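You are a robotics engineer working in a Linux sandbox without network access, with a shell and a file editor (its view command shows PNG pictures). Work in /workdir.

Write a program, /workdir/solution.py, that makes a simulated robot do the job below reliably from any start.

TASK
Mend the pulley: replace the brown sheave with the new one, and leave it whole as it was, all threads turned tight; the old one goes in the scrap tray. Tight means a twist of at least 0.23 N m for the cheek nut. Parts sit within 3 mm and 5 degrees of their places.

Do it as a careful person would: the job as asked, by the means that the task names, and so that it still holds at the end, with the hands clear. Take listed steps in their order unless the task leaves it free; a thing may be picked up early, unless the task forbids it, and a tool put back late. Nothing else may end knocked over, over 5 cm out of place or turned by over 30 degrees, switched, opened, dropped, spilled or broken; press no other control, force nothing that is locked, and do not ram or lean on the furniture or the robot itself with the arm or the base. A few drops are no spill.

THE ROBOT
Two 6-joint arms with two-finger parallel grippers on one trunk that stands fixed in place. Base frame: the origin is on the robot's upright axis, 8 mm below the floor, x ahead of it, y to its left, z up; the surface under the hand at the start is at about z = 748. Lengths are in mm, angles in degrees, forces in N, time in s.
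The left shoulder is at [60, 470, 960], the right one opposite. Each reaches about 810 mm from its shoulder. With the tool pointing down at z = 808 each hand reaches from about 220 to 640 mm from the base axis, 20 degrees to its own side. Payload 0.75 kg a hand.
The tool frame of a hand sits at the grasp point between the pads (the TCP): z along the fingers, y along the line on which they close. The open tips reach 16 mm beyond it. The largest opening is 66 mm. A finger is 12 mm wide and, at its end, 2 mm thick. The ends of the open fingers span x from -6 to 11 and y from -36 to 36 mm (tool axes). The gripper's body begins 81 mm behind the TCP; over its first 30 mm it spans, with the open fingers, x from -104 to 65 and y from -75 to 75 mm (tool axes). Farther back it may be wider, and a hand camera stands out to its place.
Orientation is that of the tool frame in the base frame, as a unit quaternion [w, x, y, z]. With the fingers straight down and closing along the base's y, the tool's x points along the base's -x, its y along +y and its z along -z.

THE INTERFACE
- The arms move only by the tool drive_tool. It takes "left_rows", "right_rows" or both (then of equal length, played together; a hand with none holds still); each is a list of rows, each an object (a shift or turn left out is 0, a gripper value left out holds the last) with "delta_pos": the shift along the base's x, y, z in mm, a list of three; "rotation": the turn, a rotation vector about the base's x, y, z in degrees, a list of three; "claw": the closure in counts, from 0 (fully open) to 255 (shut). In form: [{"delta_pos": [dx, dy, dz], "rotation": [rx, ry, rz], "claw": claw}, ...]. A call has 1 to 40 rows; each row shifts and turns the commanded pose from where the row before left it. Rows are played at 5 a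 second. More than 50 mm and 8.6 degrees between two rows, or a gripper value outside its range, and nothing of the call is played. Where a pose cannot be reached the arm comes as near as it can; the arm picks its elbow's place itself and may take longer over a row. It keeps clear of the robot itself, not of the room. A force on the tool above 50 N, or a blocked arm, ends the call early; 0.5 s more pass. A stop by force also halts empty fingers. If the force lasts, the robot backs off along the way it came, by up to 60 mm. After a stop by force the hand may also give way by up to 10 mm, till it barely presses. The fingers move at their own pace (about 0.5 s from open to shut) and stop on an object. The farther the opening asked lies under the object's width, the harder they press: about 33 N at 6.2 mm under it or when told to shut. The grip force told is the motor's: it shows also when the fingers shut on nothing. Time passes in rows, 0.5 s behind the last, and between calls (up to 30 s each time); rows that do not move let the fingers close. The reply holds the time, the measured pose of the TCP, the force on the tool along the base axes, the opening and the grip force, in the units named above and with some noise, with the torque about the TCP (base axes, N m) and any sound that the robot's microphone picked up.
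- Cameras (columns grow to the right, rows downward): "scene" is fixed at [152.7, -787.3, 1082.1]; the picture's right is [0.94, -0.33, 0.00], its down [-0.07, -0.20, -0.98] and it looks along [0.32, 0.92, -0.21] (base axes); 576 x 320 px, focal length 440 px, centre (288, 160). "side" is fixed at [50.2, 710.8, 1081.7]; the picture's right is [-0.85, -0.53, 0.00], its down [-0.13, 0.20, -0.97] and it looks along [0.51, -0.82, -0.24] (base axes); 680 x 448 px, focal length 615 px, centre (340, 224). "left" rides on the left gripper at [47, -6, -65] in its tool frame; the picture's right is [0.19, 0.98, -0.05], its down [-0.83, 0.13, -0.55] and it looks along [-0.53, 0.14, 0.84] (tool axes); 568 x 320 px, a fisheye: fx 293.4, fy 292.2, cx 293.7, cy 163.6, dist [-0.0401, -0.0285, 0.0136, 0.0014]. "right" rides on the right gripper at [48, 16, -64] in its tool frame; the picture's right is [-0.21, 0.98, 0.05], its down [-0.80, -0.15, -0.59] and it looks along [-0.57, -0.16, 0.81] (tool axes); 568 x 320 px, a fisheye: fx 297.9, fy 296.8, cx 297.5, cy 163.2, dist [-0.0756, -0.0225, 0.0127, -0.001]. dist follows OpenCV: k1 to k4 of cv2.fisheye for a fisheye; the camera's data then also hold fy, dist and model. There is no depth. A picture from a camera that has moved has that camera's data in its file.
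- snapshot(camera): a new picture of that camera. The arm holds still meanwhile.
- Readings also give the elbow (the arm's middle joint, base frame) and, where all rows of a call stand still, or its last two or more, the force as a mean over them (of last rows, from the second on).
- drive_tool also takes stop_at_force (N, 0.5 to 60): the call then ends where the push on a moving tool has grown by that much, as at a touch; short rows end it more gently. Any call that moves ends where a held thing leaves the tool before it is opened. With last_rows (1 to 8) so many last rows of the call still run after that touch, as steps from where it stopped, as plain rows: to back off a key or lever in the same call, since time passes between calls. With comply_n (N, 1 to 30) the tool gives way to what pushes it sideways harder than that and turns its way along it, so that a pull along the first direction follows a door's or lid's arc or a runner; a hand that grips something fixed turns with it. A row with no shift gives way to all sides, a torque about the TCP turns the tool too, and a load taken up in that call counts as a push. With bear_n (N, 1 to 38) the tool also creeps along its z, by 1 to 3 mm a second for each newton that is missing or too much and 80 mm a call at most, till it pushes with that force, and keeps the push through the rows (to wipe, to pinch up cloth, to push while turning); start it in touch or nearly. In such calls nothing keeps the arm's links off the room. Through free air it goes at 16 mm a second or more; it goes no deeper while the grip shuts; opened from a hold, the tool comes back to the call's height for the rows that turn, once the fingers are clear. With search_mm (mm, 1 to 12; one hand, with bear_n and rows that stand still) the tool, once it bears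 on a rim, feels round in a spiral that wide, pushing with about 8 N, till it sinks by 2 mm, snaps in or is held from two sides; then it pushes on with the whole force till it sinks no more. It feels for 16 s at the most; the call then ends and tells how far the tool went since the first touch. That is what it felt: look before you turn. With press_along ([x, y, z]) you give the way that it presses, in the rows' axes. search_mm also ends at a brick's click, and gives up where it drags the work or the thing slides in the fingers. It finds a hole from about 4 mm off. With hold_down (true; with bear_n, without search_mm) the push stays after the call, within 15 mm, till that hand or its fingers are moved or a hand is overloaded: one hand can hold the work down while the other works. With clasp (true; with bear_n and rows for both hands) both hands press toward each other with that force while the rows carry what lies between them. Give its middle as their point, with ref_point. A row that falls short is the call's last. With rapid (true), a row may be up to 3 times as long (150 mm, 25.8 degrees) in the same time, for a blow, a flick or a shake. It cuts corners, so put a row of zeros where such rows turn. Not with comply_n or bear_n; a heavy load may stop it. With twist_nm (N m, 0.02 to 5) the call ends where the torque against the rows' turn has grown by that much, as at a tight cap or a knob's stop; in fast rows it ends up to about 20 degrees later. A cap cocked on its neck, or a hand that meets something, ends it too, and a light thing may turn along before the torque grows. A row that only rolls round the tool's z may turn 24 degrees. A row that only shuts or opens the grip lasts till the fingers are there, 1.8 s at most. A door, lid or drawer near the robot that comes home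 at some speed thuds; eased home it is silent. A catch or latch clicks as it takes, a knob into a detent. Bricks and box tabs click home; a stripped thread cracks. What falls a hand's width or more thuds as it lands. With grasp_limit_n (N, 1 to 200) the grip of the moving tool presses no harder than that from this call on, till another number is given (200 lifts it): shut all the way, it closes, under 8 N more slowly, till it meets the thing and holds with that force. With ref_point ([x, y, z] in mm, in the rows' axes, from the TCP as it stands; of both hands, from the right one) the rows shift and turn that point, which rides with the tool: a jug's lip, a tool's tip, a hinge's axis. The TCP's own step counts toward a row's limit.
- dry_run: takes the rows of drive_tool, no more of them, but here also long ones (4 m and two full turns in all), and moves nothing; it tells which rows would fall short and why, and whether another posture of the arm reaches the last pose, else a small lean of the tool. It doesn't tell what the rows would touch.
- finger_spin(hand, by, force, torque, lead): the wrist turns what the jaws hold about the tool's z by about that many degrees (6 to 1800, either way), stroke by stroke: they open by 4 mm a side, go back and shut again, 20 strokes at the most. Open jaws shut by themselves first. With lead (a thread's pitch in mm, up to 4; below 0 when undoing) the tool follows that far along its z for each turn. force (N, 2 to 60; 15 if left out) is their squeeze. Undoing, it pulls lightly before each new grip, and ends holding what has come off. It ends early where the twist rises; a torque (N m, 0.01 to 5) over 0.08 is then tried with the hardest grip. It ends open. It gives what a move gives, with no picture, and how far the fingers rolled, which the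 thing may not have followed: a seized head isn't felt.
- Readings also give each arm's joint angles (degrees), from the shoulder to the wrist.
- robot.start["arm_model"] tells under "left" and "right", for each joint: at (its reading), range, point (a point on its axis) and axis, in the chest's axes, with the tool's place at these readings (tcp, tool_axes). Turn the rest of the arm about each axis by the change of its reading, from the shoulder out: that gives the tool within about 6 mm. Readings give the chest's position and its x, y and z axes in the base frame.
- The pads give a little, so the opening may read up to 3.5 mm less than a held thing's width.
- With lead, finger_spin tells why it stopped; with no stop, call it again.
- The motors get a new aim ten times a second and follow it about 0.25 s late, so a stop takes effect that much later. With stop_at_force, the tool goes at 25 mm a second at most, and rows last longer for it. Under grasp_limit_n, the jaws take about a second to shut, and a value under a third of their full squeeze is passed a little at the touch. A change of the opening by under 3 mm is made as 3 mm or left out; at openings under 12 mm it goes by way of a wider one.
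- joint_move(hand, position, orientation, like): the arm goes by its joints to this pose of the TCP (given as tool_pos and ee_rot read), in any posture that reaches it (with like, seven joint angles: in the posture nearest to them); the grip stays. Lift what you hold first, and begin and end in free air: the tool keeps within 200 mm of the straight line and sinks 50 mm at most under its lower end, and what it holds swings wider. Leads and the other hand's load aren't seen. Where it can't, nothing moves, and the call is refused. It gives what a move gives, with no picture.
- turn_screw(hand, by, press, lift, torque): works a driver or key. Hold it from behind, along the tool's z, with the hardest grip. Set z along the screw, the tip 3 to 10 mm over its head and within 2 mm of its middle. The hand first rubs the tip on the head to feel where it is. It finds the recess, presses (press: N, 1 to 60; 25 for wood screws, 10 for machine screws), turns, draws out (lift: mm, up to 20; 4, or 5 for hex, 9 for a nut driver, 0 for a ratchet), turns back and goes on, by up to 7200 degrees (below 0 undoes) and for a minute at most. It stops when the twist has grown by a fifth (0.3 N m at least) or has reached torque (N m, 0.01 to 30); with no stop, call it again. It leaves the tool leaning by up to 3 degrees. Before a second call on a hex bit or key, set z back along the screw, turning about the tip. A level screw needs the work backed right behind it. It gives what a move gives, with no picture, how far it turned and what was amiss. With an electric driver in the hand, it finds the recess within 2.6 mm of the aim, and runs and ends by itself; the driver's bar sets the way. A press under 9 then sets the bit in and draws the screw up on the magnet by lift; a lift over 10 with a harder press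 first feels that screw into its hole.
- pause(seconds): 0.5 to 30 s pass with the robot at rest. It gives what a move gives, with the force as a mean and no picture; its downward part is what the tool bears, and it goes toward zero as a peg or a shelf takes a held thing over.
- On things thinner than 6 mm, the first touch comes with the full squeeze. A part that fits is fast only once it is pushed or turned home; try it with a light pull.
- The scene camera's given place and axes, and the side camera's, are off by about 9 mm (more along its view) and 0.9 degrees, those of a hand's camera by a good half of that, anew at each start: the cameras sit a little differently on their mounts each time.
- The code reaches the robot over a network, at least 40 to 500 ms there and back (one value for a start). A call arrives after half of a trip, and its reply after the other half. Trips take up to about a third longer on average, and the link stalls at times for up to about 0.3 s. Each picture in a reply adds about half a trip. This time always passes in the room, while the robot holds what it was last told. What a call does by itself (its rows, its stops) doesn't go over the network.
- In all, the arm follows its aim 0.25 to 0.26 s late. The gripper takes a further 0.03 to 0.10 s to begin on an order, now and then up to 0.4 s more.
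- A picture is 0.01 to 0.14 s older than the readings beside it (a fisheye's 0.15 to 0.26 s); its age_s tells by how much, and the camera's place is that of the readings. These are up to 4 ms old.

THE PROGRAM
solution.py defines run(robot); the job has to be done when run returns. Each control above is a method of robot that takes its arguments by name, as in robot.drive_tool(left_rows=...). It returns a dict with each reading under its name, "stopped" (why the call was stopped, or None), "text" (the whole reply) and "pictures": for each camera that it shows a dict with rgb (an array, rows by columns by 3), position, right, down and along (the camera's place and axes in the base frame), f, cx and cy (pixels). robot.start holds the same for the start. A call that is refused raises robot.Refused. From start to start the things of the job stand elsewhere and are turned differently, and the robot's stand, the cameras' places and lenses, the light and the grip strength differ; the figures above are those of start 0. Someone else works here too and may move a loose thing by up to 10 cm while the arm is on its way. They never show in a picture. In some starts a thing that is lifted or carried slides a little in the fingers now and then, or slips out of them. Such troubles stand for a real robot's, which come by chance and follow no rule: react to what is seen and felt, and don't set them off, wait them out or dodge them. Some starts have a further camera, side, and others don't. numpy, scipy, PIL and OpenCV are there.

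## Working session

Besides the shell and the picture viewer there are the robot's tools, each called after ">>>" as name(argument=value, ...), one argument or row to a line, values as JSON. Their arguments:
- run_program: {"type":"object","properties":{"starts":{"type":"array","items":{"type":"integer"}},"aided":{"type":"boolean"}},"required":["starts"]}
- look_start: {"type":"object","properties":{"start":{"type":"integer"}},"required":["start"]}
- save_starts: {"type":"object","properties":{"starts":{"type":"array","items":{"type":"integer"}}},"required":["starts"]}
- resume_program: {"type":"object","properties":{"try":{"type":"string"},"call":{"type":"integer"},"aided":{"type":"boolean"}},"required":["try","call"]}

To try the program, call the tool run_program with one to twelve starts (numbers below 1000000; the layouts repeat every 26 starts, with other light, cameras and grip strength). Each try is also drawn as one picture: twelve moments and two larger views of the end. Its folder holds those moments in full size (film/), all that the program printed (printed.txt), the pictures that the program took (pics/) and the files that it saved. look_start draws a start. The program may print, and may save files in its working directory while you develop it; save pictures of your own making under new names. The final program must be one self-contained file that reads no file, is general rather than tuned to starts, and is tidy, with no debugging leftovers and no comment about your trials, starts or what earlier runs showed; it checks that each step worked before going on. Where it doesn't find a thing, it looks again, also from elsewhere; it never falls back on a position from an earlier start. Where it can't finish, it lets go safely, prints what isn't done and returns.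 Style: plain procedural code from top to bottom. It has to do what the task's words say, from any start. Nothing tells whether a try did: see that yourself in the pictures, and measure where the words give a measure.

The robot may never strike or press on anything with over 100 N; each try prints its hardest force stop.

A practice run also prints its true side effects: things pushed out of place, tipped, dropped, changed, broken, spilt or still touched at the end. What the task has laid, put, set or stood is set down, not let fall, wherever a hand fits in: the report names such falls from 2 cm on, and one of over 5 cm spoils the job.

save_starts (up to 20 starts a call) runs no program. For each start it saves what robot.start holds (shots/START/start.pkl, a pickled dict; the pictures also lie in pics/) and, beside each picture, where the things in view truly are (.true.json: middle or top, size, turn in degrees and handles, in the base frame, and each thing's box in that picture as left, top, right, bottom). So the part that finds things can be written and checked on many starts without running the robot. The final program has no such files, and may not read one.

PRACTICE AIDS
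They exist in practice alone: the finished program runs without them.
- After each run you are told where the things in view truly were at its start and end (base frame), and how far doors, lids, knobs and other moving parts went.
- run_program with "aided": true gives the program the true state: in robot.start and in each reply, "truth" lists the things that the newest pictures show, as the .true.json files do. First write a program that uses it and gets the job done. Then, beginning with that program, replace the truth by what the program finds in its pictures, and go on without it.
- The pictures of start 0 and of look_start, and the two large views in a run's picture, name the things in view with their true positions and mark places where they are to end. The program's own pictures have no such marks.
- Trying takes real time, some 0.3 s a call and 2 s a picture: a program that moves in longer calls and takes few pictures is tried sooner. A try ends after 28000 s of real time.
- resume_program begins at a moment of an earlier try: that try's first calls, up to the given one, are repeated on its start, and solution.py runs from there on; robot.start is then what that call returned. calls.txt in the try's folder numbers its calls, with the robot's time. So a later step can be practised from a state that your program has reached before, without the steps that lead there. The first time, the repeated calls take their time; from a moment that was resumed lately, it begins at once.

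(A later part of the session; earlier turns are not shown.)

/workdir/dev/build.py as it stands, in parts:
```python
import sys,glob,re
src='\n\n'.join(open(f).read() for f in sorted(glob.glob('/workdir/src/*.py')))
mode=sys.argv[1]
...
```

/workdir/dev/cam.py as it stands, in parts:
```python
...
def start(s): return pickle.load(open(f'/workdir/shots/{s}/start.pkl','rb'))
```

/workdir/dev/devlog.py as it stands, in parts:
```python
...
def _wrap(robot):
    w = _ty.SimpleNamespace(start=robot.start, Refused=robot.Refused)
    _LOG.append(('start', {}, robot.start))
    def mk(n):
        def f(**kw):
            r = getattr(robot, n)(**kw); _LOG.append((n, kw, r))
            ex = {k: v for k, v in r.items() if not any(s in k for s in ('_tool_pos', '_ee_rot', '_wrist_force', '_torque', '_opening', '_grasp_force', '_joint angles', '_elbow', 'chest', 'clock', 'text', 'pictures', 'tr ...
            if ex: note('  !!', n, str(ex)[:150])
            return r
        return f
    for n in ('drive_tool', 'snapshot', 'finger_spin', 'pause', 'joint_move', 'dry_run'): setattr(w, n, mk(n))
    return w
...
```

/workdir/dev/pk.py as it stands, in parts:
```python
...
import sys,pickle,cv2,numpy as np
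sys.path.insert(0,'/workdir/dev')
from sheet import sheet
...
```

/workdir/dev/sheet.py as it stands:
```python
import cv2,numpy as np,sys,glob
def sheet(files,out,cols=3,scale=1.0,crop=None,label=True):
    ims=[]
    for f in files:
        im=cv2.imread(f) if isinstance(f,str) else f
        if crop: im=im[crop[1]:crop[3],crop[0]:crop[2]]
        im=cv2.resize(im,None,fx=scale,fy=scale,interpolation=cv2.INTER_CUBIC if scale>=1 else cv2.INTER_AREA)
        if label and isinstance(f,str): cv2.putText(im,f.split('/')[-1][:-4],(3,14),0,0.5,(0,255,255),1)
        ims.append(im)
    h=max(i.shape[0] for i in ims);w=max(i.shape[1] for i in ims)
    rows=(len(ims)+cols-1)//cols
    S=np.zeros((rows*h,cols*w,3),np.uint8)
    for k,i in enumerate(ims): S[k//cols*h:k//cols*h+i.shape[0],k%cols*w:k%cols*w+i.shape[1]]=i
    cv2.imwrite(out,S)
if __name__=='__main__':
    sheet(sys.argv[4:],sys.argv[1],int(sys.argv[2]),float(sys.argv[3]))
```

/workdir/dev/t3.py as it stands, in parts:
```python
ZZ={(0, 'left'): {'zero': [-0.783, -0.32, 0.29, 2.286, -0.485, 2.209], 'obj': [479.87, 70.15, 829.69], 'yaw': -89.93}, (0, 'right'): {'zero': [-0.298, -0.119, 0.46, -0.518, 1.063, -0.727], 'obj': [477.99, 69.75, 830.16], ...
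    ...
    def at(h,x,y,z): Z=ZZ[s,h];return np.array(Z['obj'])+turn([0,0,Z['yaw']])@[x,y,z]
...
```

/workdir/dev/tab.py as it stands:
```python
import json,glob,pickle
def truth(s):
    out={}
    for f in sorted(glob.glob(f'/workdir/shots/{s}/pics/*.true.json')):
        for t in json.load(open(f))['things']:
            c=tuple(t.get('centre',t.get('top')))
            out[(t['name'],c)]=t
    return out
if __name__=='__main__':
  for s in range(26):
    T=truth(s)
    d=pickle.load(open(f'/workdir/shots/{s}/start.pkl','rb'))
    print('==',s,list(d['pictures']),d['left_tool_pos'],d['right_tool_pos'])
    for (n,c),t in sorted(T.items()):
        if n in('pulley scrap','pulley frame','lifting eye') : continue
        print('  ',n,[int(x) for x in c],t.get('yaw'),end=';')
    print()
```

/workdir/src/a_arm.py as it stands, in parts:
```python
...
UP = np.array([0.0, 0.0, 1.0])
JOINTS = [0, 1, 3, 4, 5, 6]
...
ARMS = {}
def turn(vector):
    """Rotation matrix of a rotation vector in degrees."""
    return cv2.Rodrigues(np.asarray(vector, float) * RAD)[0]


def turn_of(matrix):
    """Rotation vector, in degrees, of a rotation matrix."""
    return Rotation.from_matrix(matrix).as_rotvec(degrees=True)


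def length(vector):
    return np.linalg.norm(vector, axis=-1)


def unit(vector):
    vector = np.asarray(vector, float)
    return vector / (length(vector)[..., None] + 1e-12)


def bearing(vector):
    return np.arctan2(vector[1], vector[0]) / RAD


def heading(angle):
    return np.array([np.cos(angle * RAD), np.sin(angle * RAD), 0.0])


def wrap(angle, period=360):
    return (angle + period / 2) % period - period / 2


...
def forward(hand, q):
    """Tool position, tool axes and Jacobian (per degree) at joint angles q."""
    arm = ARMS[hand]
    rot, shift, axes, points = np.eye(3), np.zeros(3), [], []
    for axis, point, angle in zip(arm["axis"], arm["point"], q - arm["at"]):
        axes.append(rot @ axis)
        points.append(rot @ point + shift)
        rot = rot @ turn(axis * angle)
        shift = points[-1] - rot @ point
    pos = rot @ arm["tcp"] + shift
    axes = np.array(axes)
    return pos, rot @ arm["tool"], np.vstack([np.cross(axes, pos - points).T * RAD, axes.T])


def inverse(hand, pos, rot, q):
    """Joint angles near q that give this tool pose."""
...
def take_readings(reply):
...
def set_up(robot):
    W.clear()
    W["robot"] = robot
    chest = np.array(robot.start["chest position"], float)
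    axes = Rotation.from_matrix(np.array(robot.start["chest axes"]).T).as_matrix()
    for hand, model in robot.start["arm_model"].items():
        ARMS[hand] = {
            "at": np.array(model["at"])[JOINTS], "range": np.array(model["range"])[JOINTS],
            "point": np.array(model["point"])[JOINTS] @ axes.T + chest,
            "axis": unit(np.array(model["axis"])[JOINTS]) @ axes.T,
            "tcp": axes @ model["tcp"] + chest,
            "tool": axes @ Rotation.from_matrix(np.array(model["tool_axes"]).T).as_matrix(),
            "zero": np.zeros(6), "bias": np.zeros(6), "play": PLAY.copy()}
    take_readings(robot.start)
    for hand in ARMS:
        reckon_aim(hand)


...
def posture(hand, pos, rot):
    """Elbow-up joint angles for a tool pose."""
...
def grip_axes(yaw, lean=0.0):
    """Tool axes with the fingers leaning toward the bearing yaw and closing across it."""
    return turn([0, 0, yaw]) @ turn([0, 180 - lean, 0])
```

View /workdir/view/a.png

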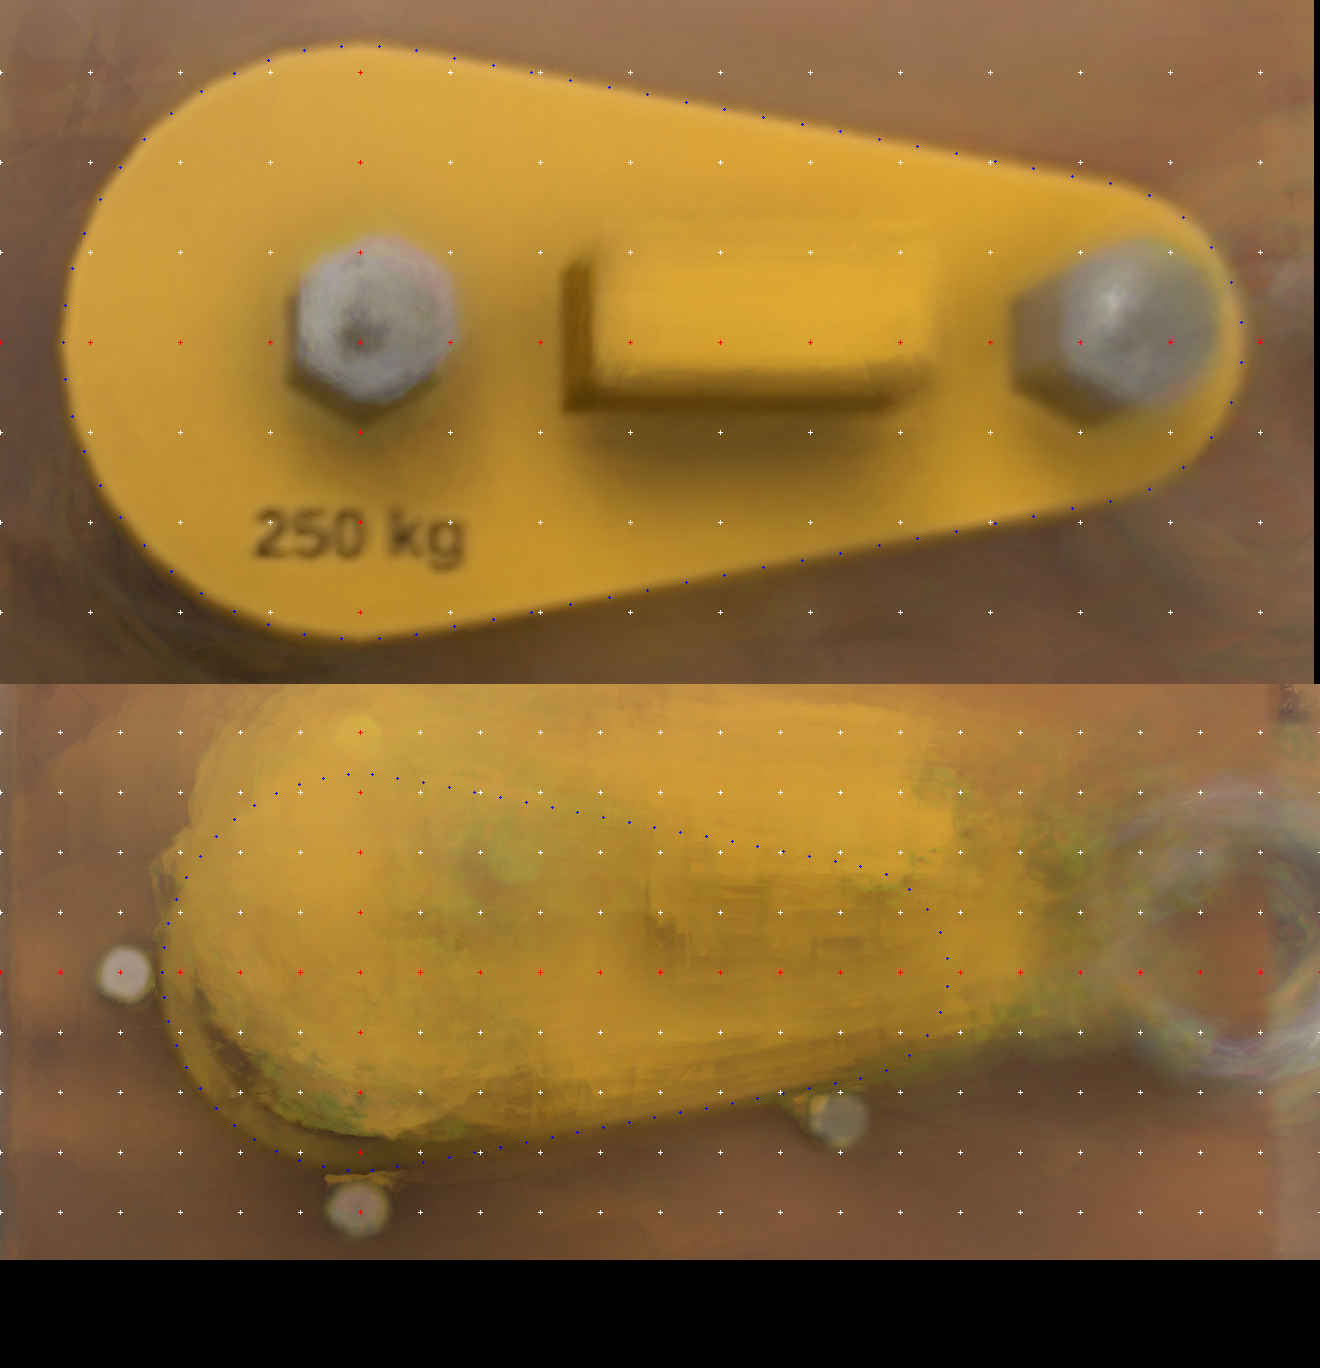

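```bash
cd /workdir && cat > src/b_see.py <<'E'
# ---------------------------------------------------------------- the hand cameras

def make_view(hand, picture):
    """A hand camera's picture together with the joint readings at which it was taken."""
    arm = ARMS[hand]
    axes = Rotation.from_matrix(np.array([picture[k] for k in ("right", "down", "along")]).T).as_matrix()
    if "bracket" not in arm:
        pos, rot, _ = forward(hand, arm["q"])
        arm["bracket"] = rot.T @ (picture["position"] - pos), rot.T @ axes
    rot = axes @ arm["bracket"][1].T
    q = inverse(hand, picture["position"] - rot @ arm["bracket"][0], rot, arm["q"])
    image = cv2.GaussianBlur(np.asarray(picture["rgb"], np.float32), (0, 0), 0.7)
    view = dict(picture, hand=hand, q=q, image=image, opening=arm["opening"])
    mask_fingers(view)
    return view


def look(hand):
    return make_view(hand, W["robot"].snapshot(camera=hand)["pictures"][hand])


def mount(hand):
    """Calibrated place and axes of the camera in the tool frame."""
    arm = ARMS[hand]
    return arm["bracket"][0] + arm["skew"][:3], turn(arm["skew"][3:]) @ arm["bracket"][1]


def tool_in(view):
    return forward(view["hand"], view["q"] + ARMS[view["hand"]]["zero"])[:2]


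def camera(view):
    pos, rot = tool_in(view)
    place, axes = mount(view["hand"])
    return pos + rot @ place, rot @ axes


def project(view, points, eye):
    """Pixels of points, seen by the fisheye with the place and axes eye."""
    x, y, z = np.moveaxis((points - eye[0]) @ eye[1], -1, 0)
    radius = np.hypot(x, y) + 1e-9
    angle = np.minimum(np.arctan2(radius, z), 1.4)
    scale = angle * np.polyval([*view["dist"][::-1], 1], angle ** 2) / radius
    return np.stack([view["cx"] + view["f"] * scale * x, view["cy"] + view["fy"] * scale * y], -1)


def sample(image, pixels):
    flat = np.asarray(pixels, np.float32).reshape(-1, pixels.shape[-2], 2)
    values = cv2.remap(image, flat, None, cv2.INTER_LINEAR, borderMode=cv2.BORDER_REPLICATE)
    return values.reshape(pixels.shape[:-1] + image.shape[2:])


def cover(view, pixels):
    """Mark the hull of these pixels as hidden."""
    hull = cv2.convexHull(np.round(pixels).astype(np.int32))
    cv2.fillConvexPoly(view["open"], hull, 0)
    cv2.polylines(view["open"], [hull], True, 0, 6)


def mask_fingers(view):
    rows, columns = np.indices(view["image"].shape[:2])
    view["open"] = (np.hypot(columns - view["cx"], rows - view["cy"]) < 0.93 * view["f"]).astype(np.float32)
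    cv2.rectangle(view["open"], (0, 0), view["open"].shape[::-1], 0, 6)
    for side in (-1, 1):
        slices = np.array([[[x, side * (view["opening"] / 2 + y), z] for x in xs for y in ys]
                           for z, xs, ys in FINGER])
        for a, b in zip(slices, slices[1:]):
            cover(view, project(view, np.linspace(a, b, 5).reshape(-1, 3), mount(view["hand"])))


# ---------------------------------------------------------------- outlines and their fit

def polygon(corners, z, step=2.5, drop=0.0):
    """Edge points of an anticlockwise polygon: place, tangent, outward normal, depth of the wall."""
    edges = []
    for a, b in zip(corners, np.roll(corners, -1, 0)):
        count = max(round(length(b - a) / step), 1)
        dx, dy = unit(b - a)
        edges += [[*(a + (b - a) * (k + 0.5) / count), z, dx, dy, 0, dy, -dx, 0, drop] for k in range(count)]
    return np.array(edges)


def ring(radius, count, first=0.0):
    return radius * np.array([heading(first + 360 * k / count) for k in range(count)])


def circle(radius, z, count):
    return polygon(ring(radius / np.cos(np.pi / count), count)[:, :2], z, step=100)


def cheek_outline(z):
    corners = np.vstack([ring(33, 20), ring(18, 20) + [SPAN, 0, 0]])[:, :2].astype(np.float32)
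    return polygon(cv2.convexHull(corners)[:, 0].astype(float), z, 3, 1.5)


def finger_outline(opening):
    edges = []
    for side in (-1, 1):
        for a, b, count, out in FINGER_EDGES:
            a, b = (np.array([a, b]) + [0, opening / 2, 0]) * [1, side, 1]
            edges += [[*p, *unit(b - a), *out, 0] for p in np.linspace(a, b, count + 2)[1:-1]]
    return np.array(edges)


def tint_of(colours, tint):
    return np.log(colours + 16) @ np.float32(tint)


def find_edges(view, eye, outline, pos, rot, reach, tint=None):
    """Look across each edge point of an outline for the picture's edge, up to reach pixels away."""
    facing = np.sum(outline[:, 6:9] * unit((eye[0] - pos) @ rot - outline[:, :3]), 1)
    own = outline[:, :3] - np.outer(outline[:, 9] * (facing > 0), UP)
    pixels, ahead, out = project(view, pos + (own + 0.1 * np.array([0 * own, outline[:, 3:6], outline[:, 6:9]])) @ rot.T, eye)
    along = unit(ahead - pixels)
    across = along[:, ::-1] * [-1, 1]
    across *= np.sign(np.sum(across * (out - pixels), 1))[:, None]
    steps = np.arange(-reach - 3, reach + 3.1, 0.25)
    grid = pixels[:, None] + across[:, None] * steps[:, None]
    profile = sum(sample(view["image"], grid + k * along[:, None]) for k in (-1, 0, 1)) / 3
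    slope = 4 * gaussian_filter1d(profile, 2, axis=1, order=1)[:, 11:-11]
    if tint is None:
        strength = length(slope) / np.sqrt(3)
    else:
        shade = tint_of(profile, tint)
        strength = -(slope @ np.float32(tint)) * (shade[:, :-22] - shade[:, 22:] > 0.1)
    left, middle, right = strength[:, :-2], strength[:, 1:-1], strength[:, 2:]
    steps = steps[12:-12]
    peaks = (middle > left) & (middle >= right) & (middle > 1.5) & (left > 0) & (right > 0)
    best = np.argmax(peaks * np.sqrt(abs(middle)) * np.exp(-(steps / reach) ** 2 / 2), 1)
    pick = np.arange(len(best)), best
    offset = steps[best] + (left[pick] - right[pick]) / (left + right - 2 * middle - 1e-6)[pick] / 8
    seen = sample(view["open"], pixels) > 0.5
    good = peaks[pick] & seen
    return {"own": own[good], "pixels": (pixels + across * offset[:, None])[good], "across": across[good],
            "noise": np.where((facing > 0.05) & (outline[:, 9] > 0), 1.2, 0.4)[good], "seen": int(seen.sum())}


def edge_misses(view, eye, edges, pos, rot):
    pixels = project(view, pos + edges["own"] @ rot.T, eye)
    return np.sum((pixels - edges["pixels"]) * edges["across"], 1) / edges["noise"]


def solve(misses, start, slack, width, rounds=3):
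    """Robust least squares for parameters that lie within about slack of zero."""
    x, slack = np.array(start, float), np.asarray(slack, float)
    for _ in range(rounds):
        now = misses(x)
        jac = np.array([(misses(x + 1e-3 * e) - now) / 1e-3 for e in np.eye(len(x))])
        weighted = jac / (1 + (now / width) ** 2) ** 2 / 4
        x -= np.linalg.solve(weighted @ jac.T + np.diag(slack ** -2), weighted @ now + x / slack ** 2)
    return x


def fit(views, outline, pos, rot, slack, tint=None, reach=8):
    """Fit an outline to the views; slack tells how freely it shifts and turns.

    Returns its pose, the share of the edge points in view that lie on an edge, and the share in view.
    """
    eyes = [camera(view) for view in views]
    x = np.zeros(6)
    for width in np.geomspace(reach, 2, 6):
        found = [find_edges(v, eye, outline, pos + x[:3], turn(x[3:]) @ rot, round(width), tint)
                 for v, eye in zip(views, eyes)]

        def misses(x):
            axes = turn(x[3:]) @ rot
            return np.concatenate([edge_misses(*each, pos + x[:3], axes) for each in zip(views, eyes, found)])

        x = solve(misses, x, slack, 1.5 * width)
    seen = sum(edges["seen"] for edges in found)
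    return {"pos": pos + x[:3], "rot": turn(x[3:]) @ rot, "match": np.sum(abs(misses(x)) < 2) / (seen + 3),
            "seen": seen / len(outline)}


def plan_view(view, centre, radius, cell):
    """The picture as seen from above on the level plane through centre: places, colours, visibility."""
    steps = np.arange(-radius, radius + cell / 2, cell)
    places = centre + np.stack(np.meshgrid(steps, steps, [0]), -1)[:, :, 0]
    pixels = project(view, places, camera(view))
    return places, sample(view["image"], pixels), sample(view["open"], pixels)


def candidates(views, outline, centre, radius, yaws, tint=None, count=5):
    """The level poses near centre, and at its height, where an outline matches the views best."""
    extent = length(outline[:, :2]).max()
    cell = float(np.clip(extent / 25, 0.6, 2.0))
    half = int(extent / cell) + 2
    field, seen = 0, 0
    for view in views:
        places, colours, visible = plan_view(view, centre, radius + extent, cell)
        shade = np.log(colours + 16) if tint is None else tint_of(colours, tint)
        shade = cv2.GaussianBlur(shade, (0, 0), 0.8)
        slope = np.gradient(shade, axis=1) + 1j * np.gradient(shade, axis=0)
        if tint is None:
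            slope = np.sum(slope ** 2, -1)
        field = field + visible * slope / (abs(slope) + (0.003 if tint is None else 0.05))
        seen = seen + visible
    scores = []
    for yaw in yaws:
        points, normals = outline[:, :3] @ turn([0, 0, -yaw]), outline[:, 6:9] @ turn([0, 0, -yaw])
        normals = normals[:, 0] + 1j * normals[:, 1]
        kernel = np.zeros((2 * half + 1, 2 * half + 1), np.complex64)
        cells = np.round(points[:, 1::-1] / cell).astype(int) + half
        np.add.at(kernel, tuple(cells.T), normals ** 2 if tint is None else -normals)
        real, imaginary, weight = (cv2.filter2D(np.float32(a), -1, np.float32(k), borderType=cv2.BORDER_CONSTANT)
                                   for a, k in ((field.real, kernel.real), (field.imag, kernel.imag), (seen, abs(kernel))))
        scores.append((real + imaginary) / (weight + 0.3 * len(outline)))
    best, which = np.max(scores, 0), np.argmax(scores, 0)
    best[length(places - centre) > radius] = -1
    found = []
    for _ in range(count):
        spot = np.unravel_index(best.argmax(), best.shape)
        if best[spot] > 0.1:
            found.append((places[spot], turn([0, 0, yaws[which[spot]]])))
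        best[length(places - places[spot]) < extent / 5] = -1
    return found
E
python3 - <<'E'
s=open('src/a_arm.py').read()
s=s.replace('''W = {} ''','''SPAN = 80.0    # from the sheaves' post to the eye's post

# A finger in the tool frame, y counted from half the opening: slices (z, x range, y range) and sharp edges.
FINGER = [(16, (-1.3, 8.5), (0, 2)), (-12, (-11.5, 14.1), (2, 14.2)), (-35, (-20, 19), (4, 26)), (-62, (-30, 25), (4, 50))]
FINGER_EDGES = [((-1.3, -0.1, 16), (8.5, -0.1, 16), 5, (0, 0, 1)), ((-1.3, -0.1, 16), (-11.5, 2.75, -12), 8, (-1, 0, 0)),
                ((-11.5, 2.75, -12), (-19.9, 5.1, -35), 5, (-1, 0, 0)), ((8.5, 2.0, 16), (14.1, 14.2, -12), 9, (1, 0, 0))]
YELLOW = (0.4, 0.6, -1.0)
RED = (1.0, -1.0, 0.0)
DARK = (-1.0, 0.0, 0.0)

W = {} ''').replace('"zero": np.zeros(6), ','"zero": np.zeros(6), "skew": np.zeros(6), ')
open('src/a_arm.py','w').write(s)
E
cat > dev/lib.py <<'E'
# load src as a namespace for offline work
import glob,pickle,types,sys,json
sys.path.insert(0,'/workdir/dev')
exec(compile('\n\n'.join(open(f).read() for f in sorted(glob.glob('/workdir/src/*.py'))),'src','exec'))
from sheet import sheet
from tab import truth as truth0
np.set_printoptions(suppress=True,linewidth=220,precision=2)
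def note(*a): pass
def tell(*a): pass
def load_start(s):
    st=pickle.load(open(f'/workdir/shots/{s}/start.pkl','rb'));set_up(types.SimpleNamespace(start=st))
    return [make_view(h,st['pictures'][h]) for h in ARMS],{n:t for (n,c),t in truth0(s).items()}
def load_run(run):
    L=pickle.load(open(f'/workdir/runs/{run}/log.pkl','rb'));set_up(types.SimpleNamespace(start=L[0][2]))
    for h in ARMS: make_view(h,L[0][2]['pictures'][h])
    return L
def view_at(L,i):
    while L[i][0]!='snapshot': i+=1
    j=i
    while L[j][0]=='snapshot': j-=1
    take_readings(L[j][2]);h=L[i][1]['camera'];v=make_view(h,L[i][2]['pictures'][h]);v['truth']=L[i][2].get('truth');v['i']=i
    return v
def draw(v,items=(),sc=2,mask=False,text=None):
    im=v['rgb'][...,::-1].copy()
    if mask: im[...,2]=np.where(v['open']>.5,im[...,2],im[...,2]//2+100)
    im=cv2.resize(im,None,fx=sc,fy=sc,interpolation=cv2.INTER_CUBIC)
    for k,(o,pos,rot) in enumerate(items):
        for u in project(v,pos+o[:,:3]@rot.T,camera(v)): cv2.circle(im,tuple(((u+.5)*sc-.5).round().astype(int)),1,[(0,255,0),(255,0,255),(255,255,0),(0,0,255)][k%4],-1)
    if text is not None: cv2.putText(im,str(text),(3,14),0,.5,(0,255,255),1)
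    return im
def show(ims,cols=2,**k): sheet(ims,'/workdir/view/a.png',cols,**k)
E
cat > dev/m1.py <<'E'
from lib import *
import time
O=cheek_outline(0);ims=[]
for s in range(26):
    V,T=load_start(s);b=T['brown sheave'];P=np.array(b['centre'])+[0,0,43];t=time.time();R=[]
    for v in V:
        for pos,rot in candidates([v],O,np.array([450,0,830.]),330,np.arange(0,360,6),YELLOW,3):
            f=fit([v],O,pos,rot,[20,20,15,2,2,10],YELLOW);R.append((round(f['match'],2),round(f['seen'],2),int(length(f['pos']-P)),int(wrap(bearing(f['rot'][:,0])-b['yaw'])),int(f['pos'][2]-830)))
    print(s,*[' '.join(map(str,r))+' |' for r in sorted(R,key=lambda r:-r[0]*r[1]**.5)[:3]])
    if s in(0,): ims+=[draw(v,sc=1,mask=True) for v in V]
show(ims)
E
python3 dev/m1.py 2>&1 | tail -28
```

```text
0 0.74 0.84 236 148 -8 | 0.94 0.43 8 -4 8 | 0.56 0.64 221 -8 -3 |
1 0.79 1.0 11 4 -6 | 0.57 1.0 171 116 9 | 0.5 0.51 306 -1 -18 |
2 0.94 0.44 23 1 6 | 0.93 0.4 260 -5 12 | 0.93 0.4 257 -4 16 |
3 0.74 0.75 228 148 -13 | 0.6 0.64 258 121 0 | 0.52 0.8 164 174 5 |
4 0.86 0.89 34 0 11 | 0.94 0.61 224 -19 14 | 0.72 0.55 268 139 -21 |
5 0.62 0.82 28 -2 -24 | 0.56 1.0 237 -3 15 | 0.88 0.29 163 164 6 |
6 0.7 1.0 234 135 -9 | 0.58 1.0 174 120 5 | 0.51 1.0 233 -23 -27 |
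7 0.75 1.0 271 149 -18 | 0.59 0.75 216 -24 -16 | 0.54 0.75 122 130 7 |
8 0.75 0.99 286 146 -23 | 0.83 0.43 25 -2 4 | 0.54 0.73 420 -91 -14 |
9 0.64 0.91 328 93 -5 | 0.8 0.36 233 -20 -1 | 0.83 0.31 230 8 -6 |
10 0.57 1.0 224 -1 0 | 0.56 1.0 166 143 -12 | 0.59 0.76 18 1 -10 |
11 0.72 0.92 20 1 -7 | 0.66 1.0 267 139 7 | 0.64 1.0 206 119 74 |
12 0.61 1.0 164 133 -12 | 0.71 0.61 10 -1 -7 | 0.75 0.48 157 -6 14 |
13 0.88 0.66 135 -2 24 | 0.67 0.8 156 -3 4 | 0.59 0.61 180 157 -6 |
14 0.88 0.71 262 -17 -21 | 0.8 0.55 245 -12 -1 | 0.47 1.0 305 0 -29 |
15 0.68 1.0 230 137 -12 | 0.58 1.0 187 123 -8 | 0.52 1.0 199 -16 10 |
16 0.74 1.0 175 144 -41 | 0.69 1.0 138 -2 -11 | 0.55 1.0 179 137 -6 |
17 0.84 1.0 17 -1 5 | 0.72 0.8 224 -3 -6 | 0.59 0.65 51 -159 -1 |
18 0.69 1.0 291 140 -26 | 0.55 1.0 138 138 -7 | 0.59 0.63 298 56 -4 |
19 0.83 1.0 16 1 -6 | 0.71 0.62 12 4 -13 | 0.65 0.68 237 -6 35 |
20 0.76 0.74 18 -2 -11 | 0.7 0.48 31 1 -10 | 0.9 0.27 242 -57 -4 |
21 0.91 1.0 18 1 -9 | 0.8 0.85 262 131 0 | 0.79 0.85 267 132 -3 |
22 0.91 0.48 186 145 -1 | 0.63 1.0 167 130 -9 | 0.78 0.58 138 -10 13 |
23 0.86 1.0 329 -51 -57 | 0.54 1.0 151 113 13 | 0.51 1.0 238 -76 -7 |
24 0.53 1.0 197 5 -4 | 0.52 0.93 153 8 17 | 0.53 0.61 36 2 -25 |
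25 0.85 0.47 221 1 -8 | 0.68 0.66 31 3 -8 | 0.89 0.34 222 -1 -2 |
```

```bash
cd /workdir && cat > src/c_cal.py <<'E'
# ---------------------------------------------------------------- calibration

def place_camera(views):
    """Find roughly where the camera sits on its bracket from the outline of the fingers."""
    hand = views[0]["hand"]
    steps = np.arange(-9, 9.1, 1.2)
    place, axes = ARMS[hand]["bracket"]
    shifts = np.stack(np.meshgrid(steps, steps, 2 * steps), -1).reshape(-1, 1, 3) @ axes.T
    score = 0
    for view in views:
        outline = finger_outline(view["opening"])
        shade = tint_of(cv2.GaussianBlur(view["image"], (0, 0), 1.5), DARK)
        inside, outside = (sample(shade, project(view, outline[:, :3] + k * outline[:, 6:9], (place + shifts, axes)))
                           for k in (-1.2, 1.2))
        score = score + np.clip(inside - outside, -0.5, 0.5).sum(1)
    ARMS[hand]["skew"] = np.r_[shifts[score.argmax(), 0], 0, 0, 0]


def adjust(hand, views, guesses):
    """Fit an arm's zero errors, its camera's seat and the pulley's pose to views of the whole pulley."""
    arm = ARMS[hand]
    whole = [dict(view, open=np.ones_like(view["open"])) for view in views]
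    origin = np.mean([guess["pos"] for guess in guesses], 0)
    yaw = bearing(sum(guess["rot"][:, 0] for guess in guesses))
    poses = [(guess["pos"], guess["rot"]) for guess in guesses]
    x = np.r_[arm["zero"], arm["skew"], np.zeros(4)]

    def pose(x):
        arm["zero"], arm["skew"] = x[:6], x[6:12]
        return origin + x[12:15], turn([0, 0, yaw + x[15]])

    def misses(x):
        pos, rot = pose(x)
        return np.concatenate([edge_misses(v, camera(v), e, pos, rot) for v, e in zip(views, cheeks)]
                              + [edge_misses(v, mount(hand), e, np.zeros(3), np.eye(3)) for v, e in zip(views, fingers)])

    for reach, width, outline in ((6, 200, CHEEK), (6, 20, CHEEK), (5, 8, CHEEK), (4, 5, BOTH_CHEEKS),
                                  (3, 3, BOTH_CHEEKS), (2, 2, BOTH_CHEEKS)):
        cheeks = [find_edges(v, camera(v), outline, *p, reach, YELLOW) for v, p in zip(views, poses)]
        fingers = [find_edges(v, mount(hand), finger_outline(v["opening"]), np.zeros(3), np.eye(3), reach, DARK)
                   for v in whole]
        x = solve(misses, x, [0.5] * 3 + [2] * 3 + [5] * 3 + [0.4] * 3 + [50] * 4, width)
        poses = [pose(x)] * len(views)
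        for view in views:
            mask_fingers(view)
    return poses[0]
E
cat >> src/b_see.py <<'E'


CHEEK = cheek_outline(0)
BOTH_CHEEKS = np.vstack([CHEEK, cheek_outline(-53)])
E
cat > dev/m2.py <<'E'
from lib import *
import time
exec(open('/workdir/dev/t3.py').read().split('\n')[0]);ims=[]
for s in(0,1,17):
  L=load_run(f'005_start{s}')
  for h in ARMS:
    I=[i for i,l in enumerate(L) if l[0]=='snapshot' and l[1]['camera']==h];Z=ZZ[s,h]
    for sub in(I,I[1::3]):
        ARMS[h]['zero']=np.zeros(6);t=time.time()
        V=[view_at(L,i) for i in sub];place_camera(V[:4]);G=[];VV=[]
        for v in V:
            mask_fingers(v)
            c=candidates([v],CHEEK,np.array(Z['obj']),40,Z['yaw']+np.array([-4,0,4]),YELLOW,1)
            if c:
                f=fit([v],CHEEK,*c[0],[20,20,15,3,3,10],YELLOW)
                if f['match']>.6 and f['seen']>.5: G.append(f);VV.append(v)
        pos,rot=adjust(h,VV,G);M=[]
        for z in(0,-53):
            E=[find_edges(v,camera(v),cheek_outline(z),pos,rot,3,YELLOW) for v in VV]
            r=np.concatenate([edge_misses(v,camera(v),e,pos,rot)*e['noise'] for v,e in zip(VV,E)]);n=np.concatenate([e['noise'] for e in E])
            M+=[np.median(r[n<1]),np.median(abs(r[n<1])),np.median(r[n>1])]
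        print(s,h[0],len(VV),len(V),ARMS[h]['zero']-Z['zero'],pos-Z['obj'],np.array(M),round(time.time()-t))
    ims.append(draw(VV[2],[(BOTH_CHEEKS,pos,rot)],1,True))
show(ims[:4])
E
python3 dev/m2.py 2>&1 | tail -14
```

```text
0 l 24 25 [ 0.77  1.54 -0.39  0.01 -1.74  1.48] [ -0.01 -12.17 -17.36] [ 0.11  0.63  0.38 -0.31  1.52 -0.99] 3
0 l 8 8 [ 0.77  0.38  0.13 -0.12 -0.44 -0.7 ] [-4.77 -5.58 -3.65] [ 0.01  0.14  0.03  0.04  0.58 -0.34] 1
0 r 25 25 [ 0.3   0.29  0.7  -0.05 -0.78  1.19] [-2.74  2.08 -9.62] [ 0.07  0.55  0.14  0.16  1.06 -0.8 ] 3
0 r 8 8 [ 0.3   0.37 -0.3   0.02  0.32 -0.23] [-3.92  1.09 -1.16] [-0.01  0.13 -0.65 -0.15  0.37 -0.72] 1
1 l 24 25 [ 0.43  1.5  -0.46 -0.16 -1.35  1.8 ] [  1.65  -7.96 -16.29] [ 0.03  0.66  0.11 -0.23  0.91 -0.28] 3
1 l 7 8 [ 0.43  0.21 -0.13 -0.14 -0.02  0.06] [-2.62 -2.7  -0.24] [-0.04  0.15 -0.1  -0.18  0.41 -0.04] 1
1 r 22 25 [-0.31  0.43 -0.28  0.03 -0.21  0.22] [ 3.66 -0.9  -2.43] [-0.04  0.21 -0.23 -0.06  0.39 -0.11] 3
1 r 7 8 [-0.31  0.3   0.16  0.11 -0.41  0.27] [ 2.73 -1.6  -3.75] [-0.02  0.16 -0.26 -0.1   0.36 -0.3 ] 1
17 l 24 25 [ 0.33  0.79  0.77 -0.45 -1.43  1.31] [  0.17  -2.42 -15.19] [ 0.2   0.69  0.16  0.16  0.81 -0.53] 3
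17 l 7 8 [ 0.33  0.54 -0.03  0.17  0.01 -0.44] [-4.21 -1.54 -4.71] [ 0.    0.14  0.2   0.4   0.69 -0.2 ] 1
17 r 24 25 [-0.89  0.19 -0.07 -0.07  0.01 -0.08] [ 7.26 -5.9  -1.96] [-0.02  0.18  0.   -0.41  0.63 -0.16] 3
17 r 8 8 [-0.89  0.52  0.28  0.06 -0.42  0.14] [ 6.52 -6.18 -6.81] [-0.02  0.18  0.19 -0.45  0.75 -0.41] 1
```

View /workdir/view/a.png

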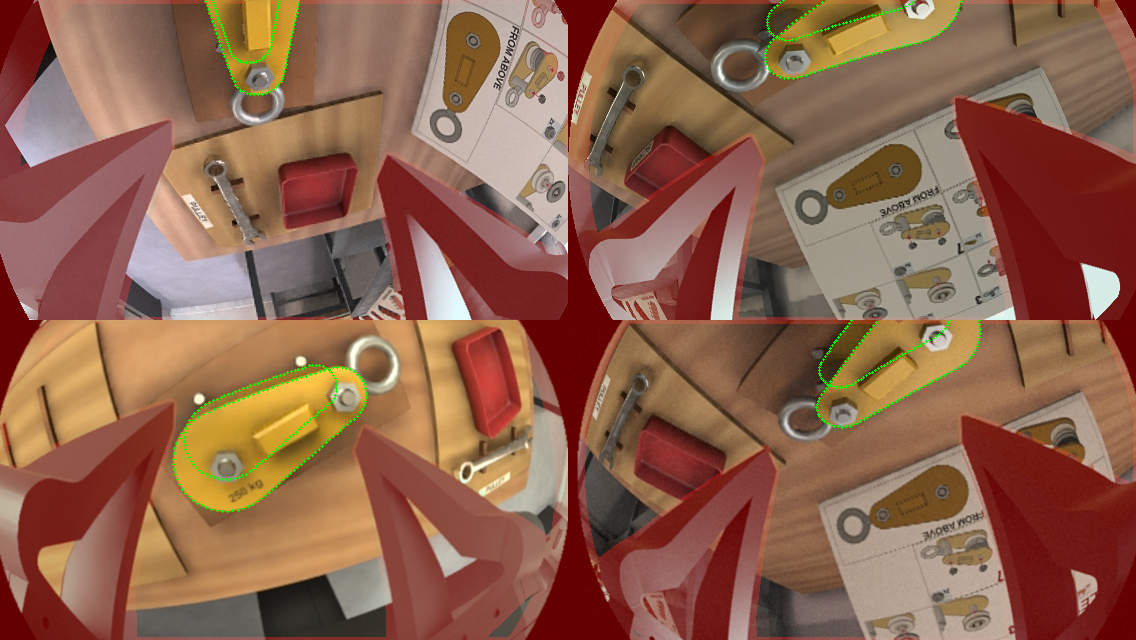

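```bash
cd /workdir && python3 - <<'E'
s=open('src/c_cal.py').read()
s=s[:s.index('def adjust(')]+'''def adjust(views, guesses):
    """Fit the arms' zero errors, their cameras' seats and the pulley's pose to views of the whole pulley."""
    whole = [dict(view, open=np.ones_like(view["open"])) for view in views]
    origin = np.median([guess["pos"] for guess in guesses], 0)
    yaw = bearing(sum(guess["rot"][:, 0] for guess in guesses))
    cheeks = [find_edges(v, camera(v), CHEEK, g["pos"], g["rot"], 2, YELLOW) for v, g in zip(views, guesses)]
    x = np.concatenate([np.r_[arm["zero"], arm["skew"]] for arm in ARMS.values()] + [np.zeros(4)])
    slack = ([0.5, 0.3, 0.4] + [2] * 3 + [5] * 3 + [0.4] * 3) * 2 + [50] * 4

    def pose(x):
        for arm, own in zip(ARMS.values(), x[:24].reshape(2, 2, 6)):
            arm["zero"], arm["skew"] = own
        return origin + x[24:27], turn([0, 0, yaw + x[27]])

    def misses(x):
        pos, rot = pose(x)
        return np.concatenate(
            [edge_misses(v, camera(v), e, pos, rot) for v, e in zip(views, cheeks)]
            + [edge_misses(v, mount(v["hand"]), e, np.zeros(3), np.eye(3)) for v, e in zip(views, fingers)])

    for reach, widths in ((7, (150, 50, 20, 8)), (5, (8, 5)), (3, (4, 3)), (2, (2.5,))):
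        fingers = [find_edges(v, mount(v["hand"]), finger_outline(v["opening"]), np.zeros(3), np.eye(3), reach, DARK)
                   for v in whole]
        for width in widths:
            x = solve(misses, x, slack, width)
        pos, rot = pose(x)
        for view in views:
            mask_fingers(view)
        cheeks = [find_edges(v, camera(v), BOTH_CHEEKS, pos, rot, reach // 2 + 1, YELLOW) for v in views]
    return pos, rot
'''
open('src/c_cal.py','w').write(s)
E
cat > dev/m2.py <<'E'
from lib import *
import time
exec(open('/workdir/dev/t3.py').read().split('\n')[0]);CAL={}
for s in(0,1,17):
  L=load_run(f'005_start{s}');I=[i for i,l in enumerate(L) if l[0]=='snapshot']
  for sub in(I[0::3],I[1::3],I):
    t=time.time();G=[];VV=[]
    for h in ARMS:
        Z=ZZ[s,h];ARMS[h]['zero']=np.zeros(6)
        V=[view_at(L,i) for i in sub if L[i][1]['camera']==h];place_camera(V[:4])
        for v in V:
            mask_fingers(v)
            c=candidates([v],CHEEK,np.array(Z['obj']),40,Z['yaw']+np.array([-4,0,4]),YELLOW,1)
            if c:
                f=fit([v],CHEEK,*c[0],[20,20,15,3,3,10],YELLOW)
                if f['match']>.6 and f['seen']>.5: G.append(f);VV.append(v)
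    pos,rot=adjust(VV,G);M=[]
    for z in(0,-53):
        E=[find_edges(v,camera(v),cheek_outline(z),pos,rot,3,YELLOW) for v in VV]
        r=np.concatenate([edge_misses(v,camera(v),e,pos,rot)*e['noise'] for v,e in zip(VV,E)]);n=np.concatenate([e['noise'] for e in E])
        M+=[np.median(r[n<1]),np.median(abs(r[n<1]))]
    o=[]
    for h in ARMS:
        Z=ZZ[s,h];P=np.array(Z['obj']);q=posture(h,P+16*UP,grip_axes(bearing(P-ARMS[h]['point'][0]),25))
        p0,r0,_=forward(h,q);p,r,_=forward(h,q-Z['zero']+ARMS[h]['zero']);o+=[((p-pos)-(p0-P)).round(1),turn_of(r@r0.T)[:2].round(1)]
    print(s,len(VV),(pos-Z['obj']).round(1),*o,np.array(M),round(time.time()-t))
  CAL[s]={h:(ARMS[h]['zero'],ARMS[h]['skew']) for h in ARMS},pos,rot
pickle.dump(CAL,open('/workdir/dev/cal.pkl','wb'))
E
python3 dev/m2.py 2>&1 | tail -14
```

```text
0 17 [ 1.3 -1.9 -1.3] [ 0.1 -0.3 -0.6] [ 0.4 -0.3] [ 0.3  0.3 -1.4] [-0.3 -0.1] [ 0.    0.15 -0.03  0.47] 4
0 16 [-0.6 -2.6 -3.6] [-0.5  0.1 -0.4] [ 0.4 -0.2] [ 1.   0.8 -1.4] [-0.5  0.1] [-0.01  0.17  0.09  0.67] 3
0 49 [ 1.8 -3.2 -8.7] [-1.2  0.5  1.6] [ 0.2 -0.2] [0.4 0.3 3.1] [-0.   0.4] [-0.    0.31  0.04  0.8 ] 10
1 17 [ 5.  -3.4 -6. ] [-2.1  4.1  3.4] [-1.2  0.1] [-0.1  0.3 -0.3] [-0.3  0.1] [ 0.05  0.39 -0.17  0.44] 4
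1 14 [ 1.8  0.2 -1.6] [-0.4 -0.3 -1. ] [ 0.2 -0. ] [-0.4  0.  -0.2] [ 0.1 -0.1] [-0.04  0.17 -0.19  0.41] 3
1 46 [ 6.2 -4.1 -7.2] [-2.4  1.3  5.3] [-0.7 -0.1] [-0.3 -0.  -0.3] [-0.2  0.2] [-0.02  0.39 -0.06  0.58] 10
17 16 [ 2.8 -3.6 -5.1] [-0.6  2.4  3.3] [-0.6  0.3] [-0.6  0.9  0.5] [-0.7 -0.2] [ 0.04  0.21 -0.16  0.98] 3
17 16 [-1.3  0.1 -0.6] [ 0.9  0.1 -1. ] [0.2 0.2] [-0.1  0.6  0.3] [-0.2 -0.1] [0.   0.14 0.02 0.47] 3
17 48 [ 1.8 -2.3 -5.3] [-3.1  1.4  4. ] [-0.2 -0.3] [-0.2 -0.1  0.4] [-0.3  0.2] [ 0.02  0.3  -0.35  0.77] 10
```

```bash
cd /workdir && cat > dev/m3.py <<'E'
from lib import *
exec(open('/workdir/dev/t3.py').read().split('\n')[0]);FX=pickle.load(open('/workdir/dev/fing.pkl','rb'))[1]
s=1;L=load_run(f'005_start{s}');I=[i for i,l in enumerate(L) if l[0]=='snapshot'];G=[];VV=[]
for h in ARMS:
    Z=ZZ[s,h];V=[view_at(L,i) for i in I[::3] if L[i][1]['camera']==h];place_camera(V[:4]);print(ARMS[h]['skew'],FX[s,h])
    for v in V:
        mask_fingers(v)
        c=candidates([v],CHEEK,np.array(Z['obj']),40,Z['yaw']+np.array([-4,0,4]),YELLOW,1)
        if c:
            f=fit([v],CHEEK,*c[0],[20,20,15,3,3,10],YELLOW)
            if f['match']>.6 and f['seen']>.5: G.append(f);VV.append(v)
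pos,rot=adjust(VV,G)
for h in ARMS: print(ARMS[h]['skew'],ARMS[h]['zero'],ZZ[s,h]['zero'])
for v,g in list(zip(VV,G))[:9]:
    e=find_edges(v,camera(v),CHEEK,g['pos'],g['rot'],2,YELLOW)
    print(v['i'],v['q'].round(),(v['q']-np.array(L[v['i']-1][2][v['hand']+'_joint angles'])[JOINTS]).round(1),round(g['match'],2),np.median(abs(edge_misses(v,camera(v),e,pos,rot))).round(1))
E
python3 dev/m3.py 2>&1 | tail -14
```

```text
[-2.63  4.11  4.64  0.    0.    0.  ] [-0.12  0.19 -0.03  0.77  0.9  -2.72]
[ 0.2  -4.49  3.69  0.    0.    0.  ] [-0.08  0.78  0.01  1.6  -4.42  1.95]
[-2.82  7.4   3.16  1.29  0.4   1.9 ] [-0.99 -0.17  0.68  1.17 -0.82 -0.69] [-0.435, -0.126, -0.14, 0.857, 0.768, -2.037]
[ 0.23 -4.92  2.2  -0.33  0.44 -0.17] [-0.19  0.59 -0.48  0.34 -1.05  2.8 ] [0.31, -0.207, -0.127, 0.416, -0.901, 2.929]
3 [47. 33. 67. 10. 80. -5.] [ 0.  -0.   0.1 -0.  -0.1 -0. ] 0.87 2.8
9 [53. 44. 51. -7. 72.  5.] [-0.  -0.   0.1 -0.   0.   0.1] 0.79 0.7
15 [ 47.  40.  56.   8.  68. -35.] [-0.  -0.   0.1 -0.1  0.   0. ] 0.85 1.3
21 [  47.   45.   49.    8.   72. -126.] [ 0.1 -0.1  0.1 -0.1 -0.1  0. ] 0.79 6.1
27 [ 52.  46.  42.  -8.  88. -58.] [ 0.   0.   0.  -0.1  0.   0. ] 0.9 2.5
33 [50. 42. 51. -6. 82. 61.] [-0.  -0.   0.2 -0.  -0.   0. ] 0.88 1.4
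39 [ 50.  45.  60.  -3.  58. 151.] [ 0.  -0.   0.1 -0.1 -0.1  0. ] 0.96 4.2
45 [49. 39. 60.  7. 65. -4.] [-0.   0.1  0.   0.   0.  -0. ] 0.84 1.4
51 [52. 42. 54. -4. 71.  3.] [-0.  0.  0. -0. -0. -0.] 0.72 0.9
```

```bash
cd /workdir && cat > dev/m3.py <<'E'
from lib import *
FX=pickle.load(open('/workdir/dev/fing.pkl','rb'))[1]
s=1;L=load_run(f'005_start{s}');I=[i for i,l in enumerate(L) if l[0]=='snapshot'];h='left'
V=[view_at(L,i) for i in I[::3] if L[i][1]['camera']==h];place_camera(V[:4]);v=V[0];v['rgb']=np.mean([v['rgb'] for v in V[:5]],0).astype(np.uint8)
a=draw(v,[(finger_outline(66),*tool_in(v))]);ARMS[h]['skew']=np.r_[FX[s,h][3:]-[1.8,0,0],FX[s,h][:3]]
b=draw(v,[(finger_outline(66),*tool_in(v))]);show([a[120:],b[120:]],1)
E
python3 dev/m3.py 2>&1 | tail -14
```

```text
(no output)
```

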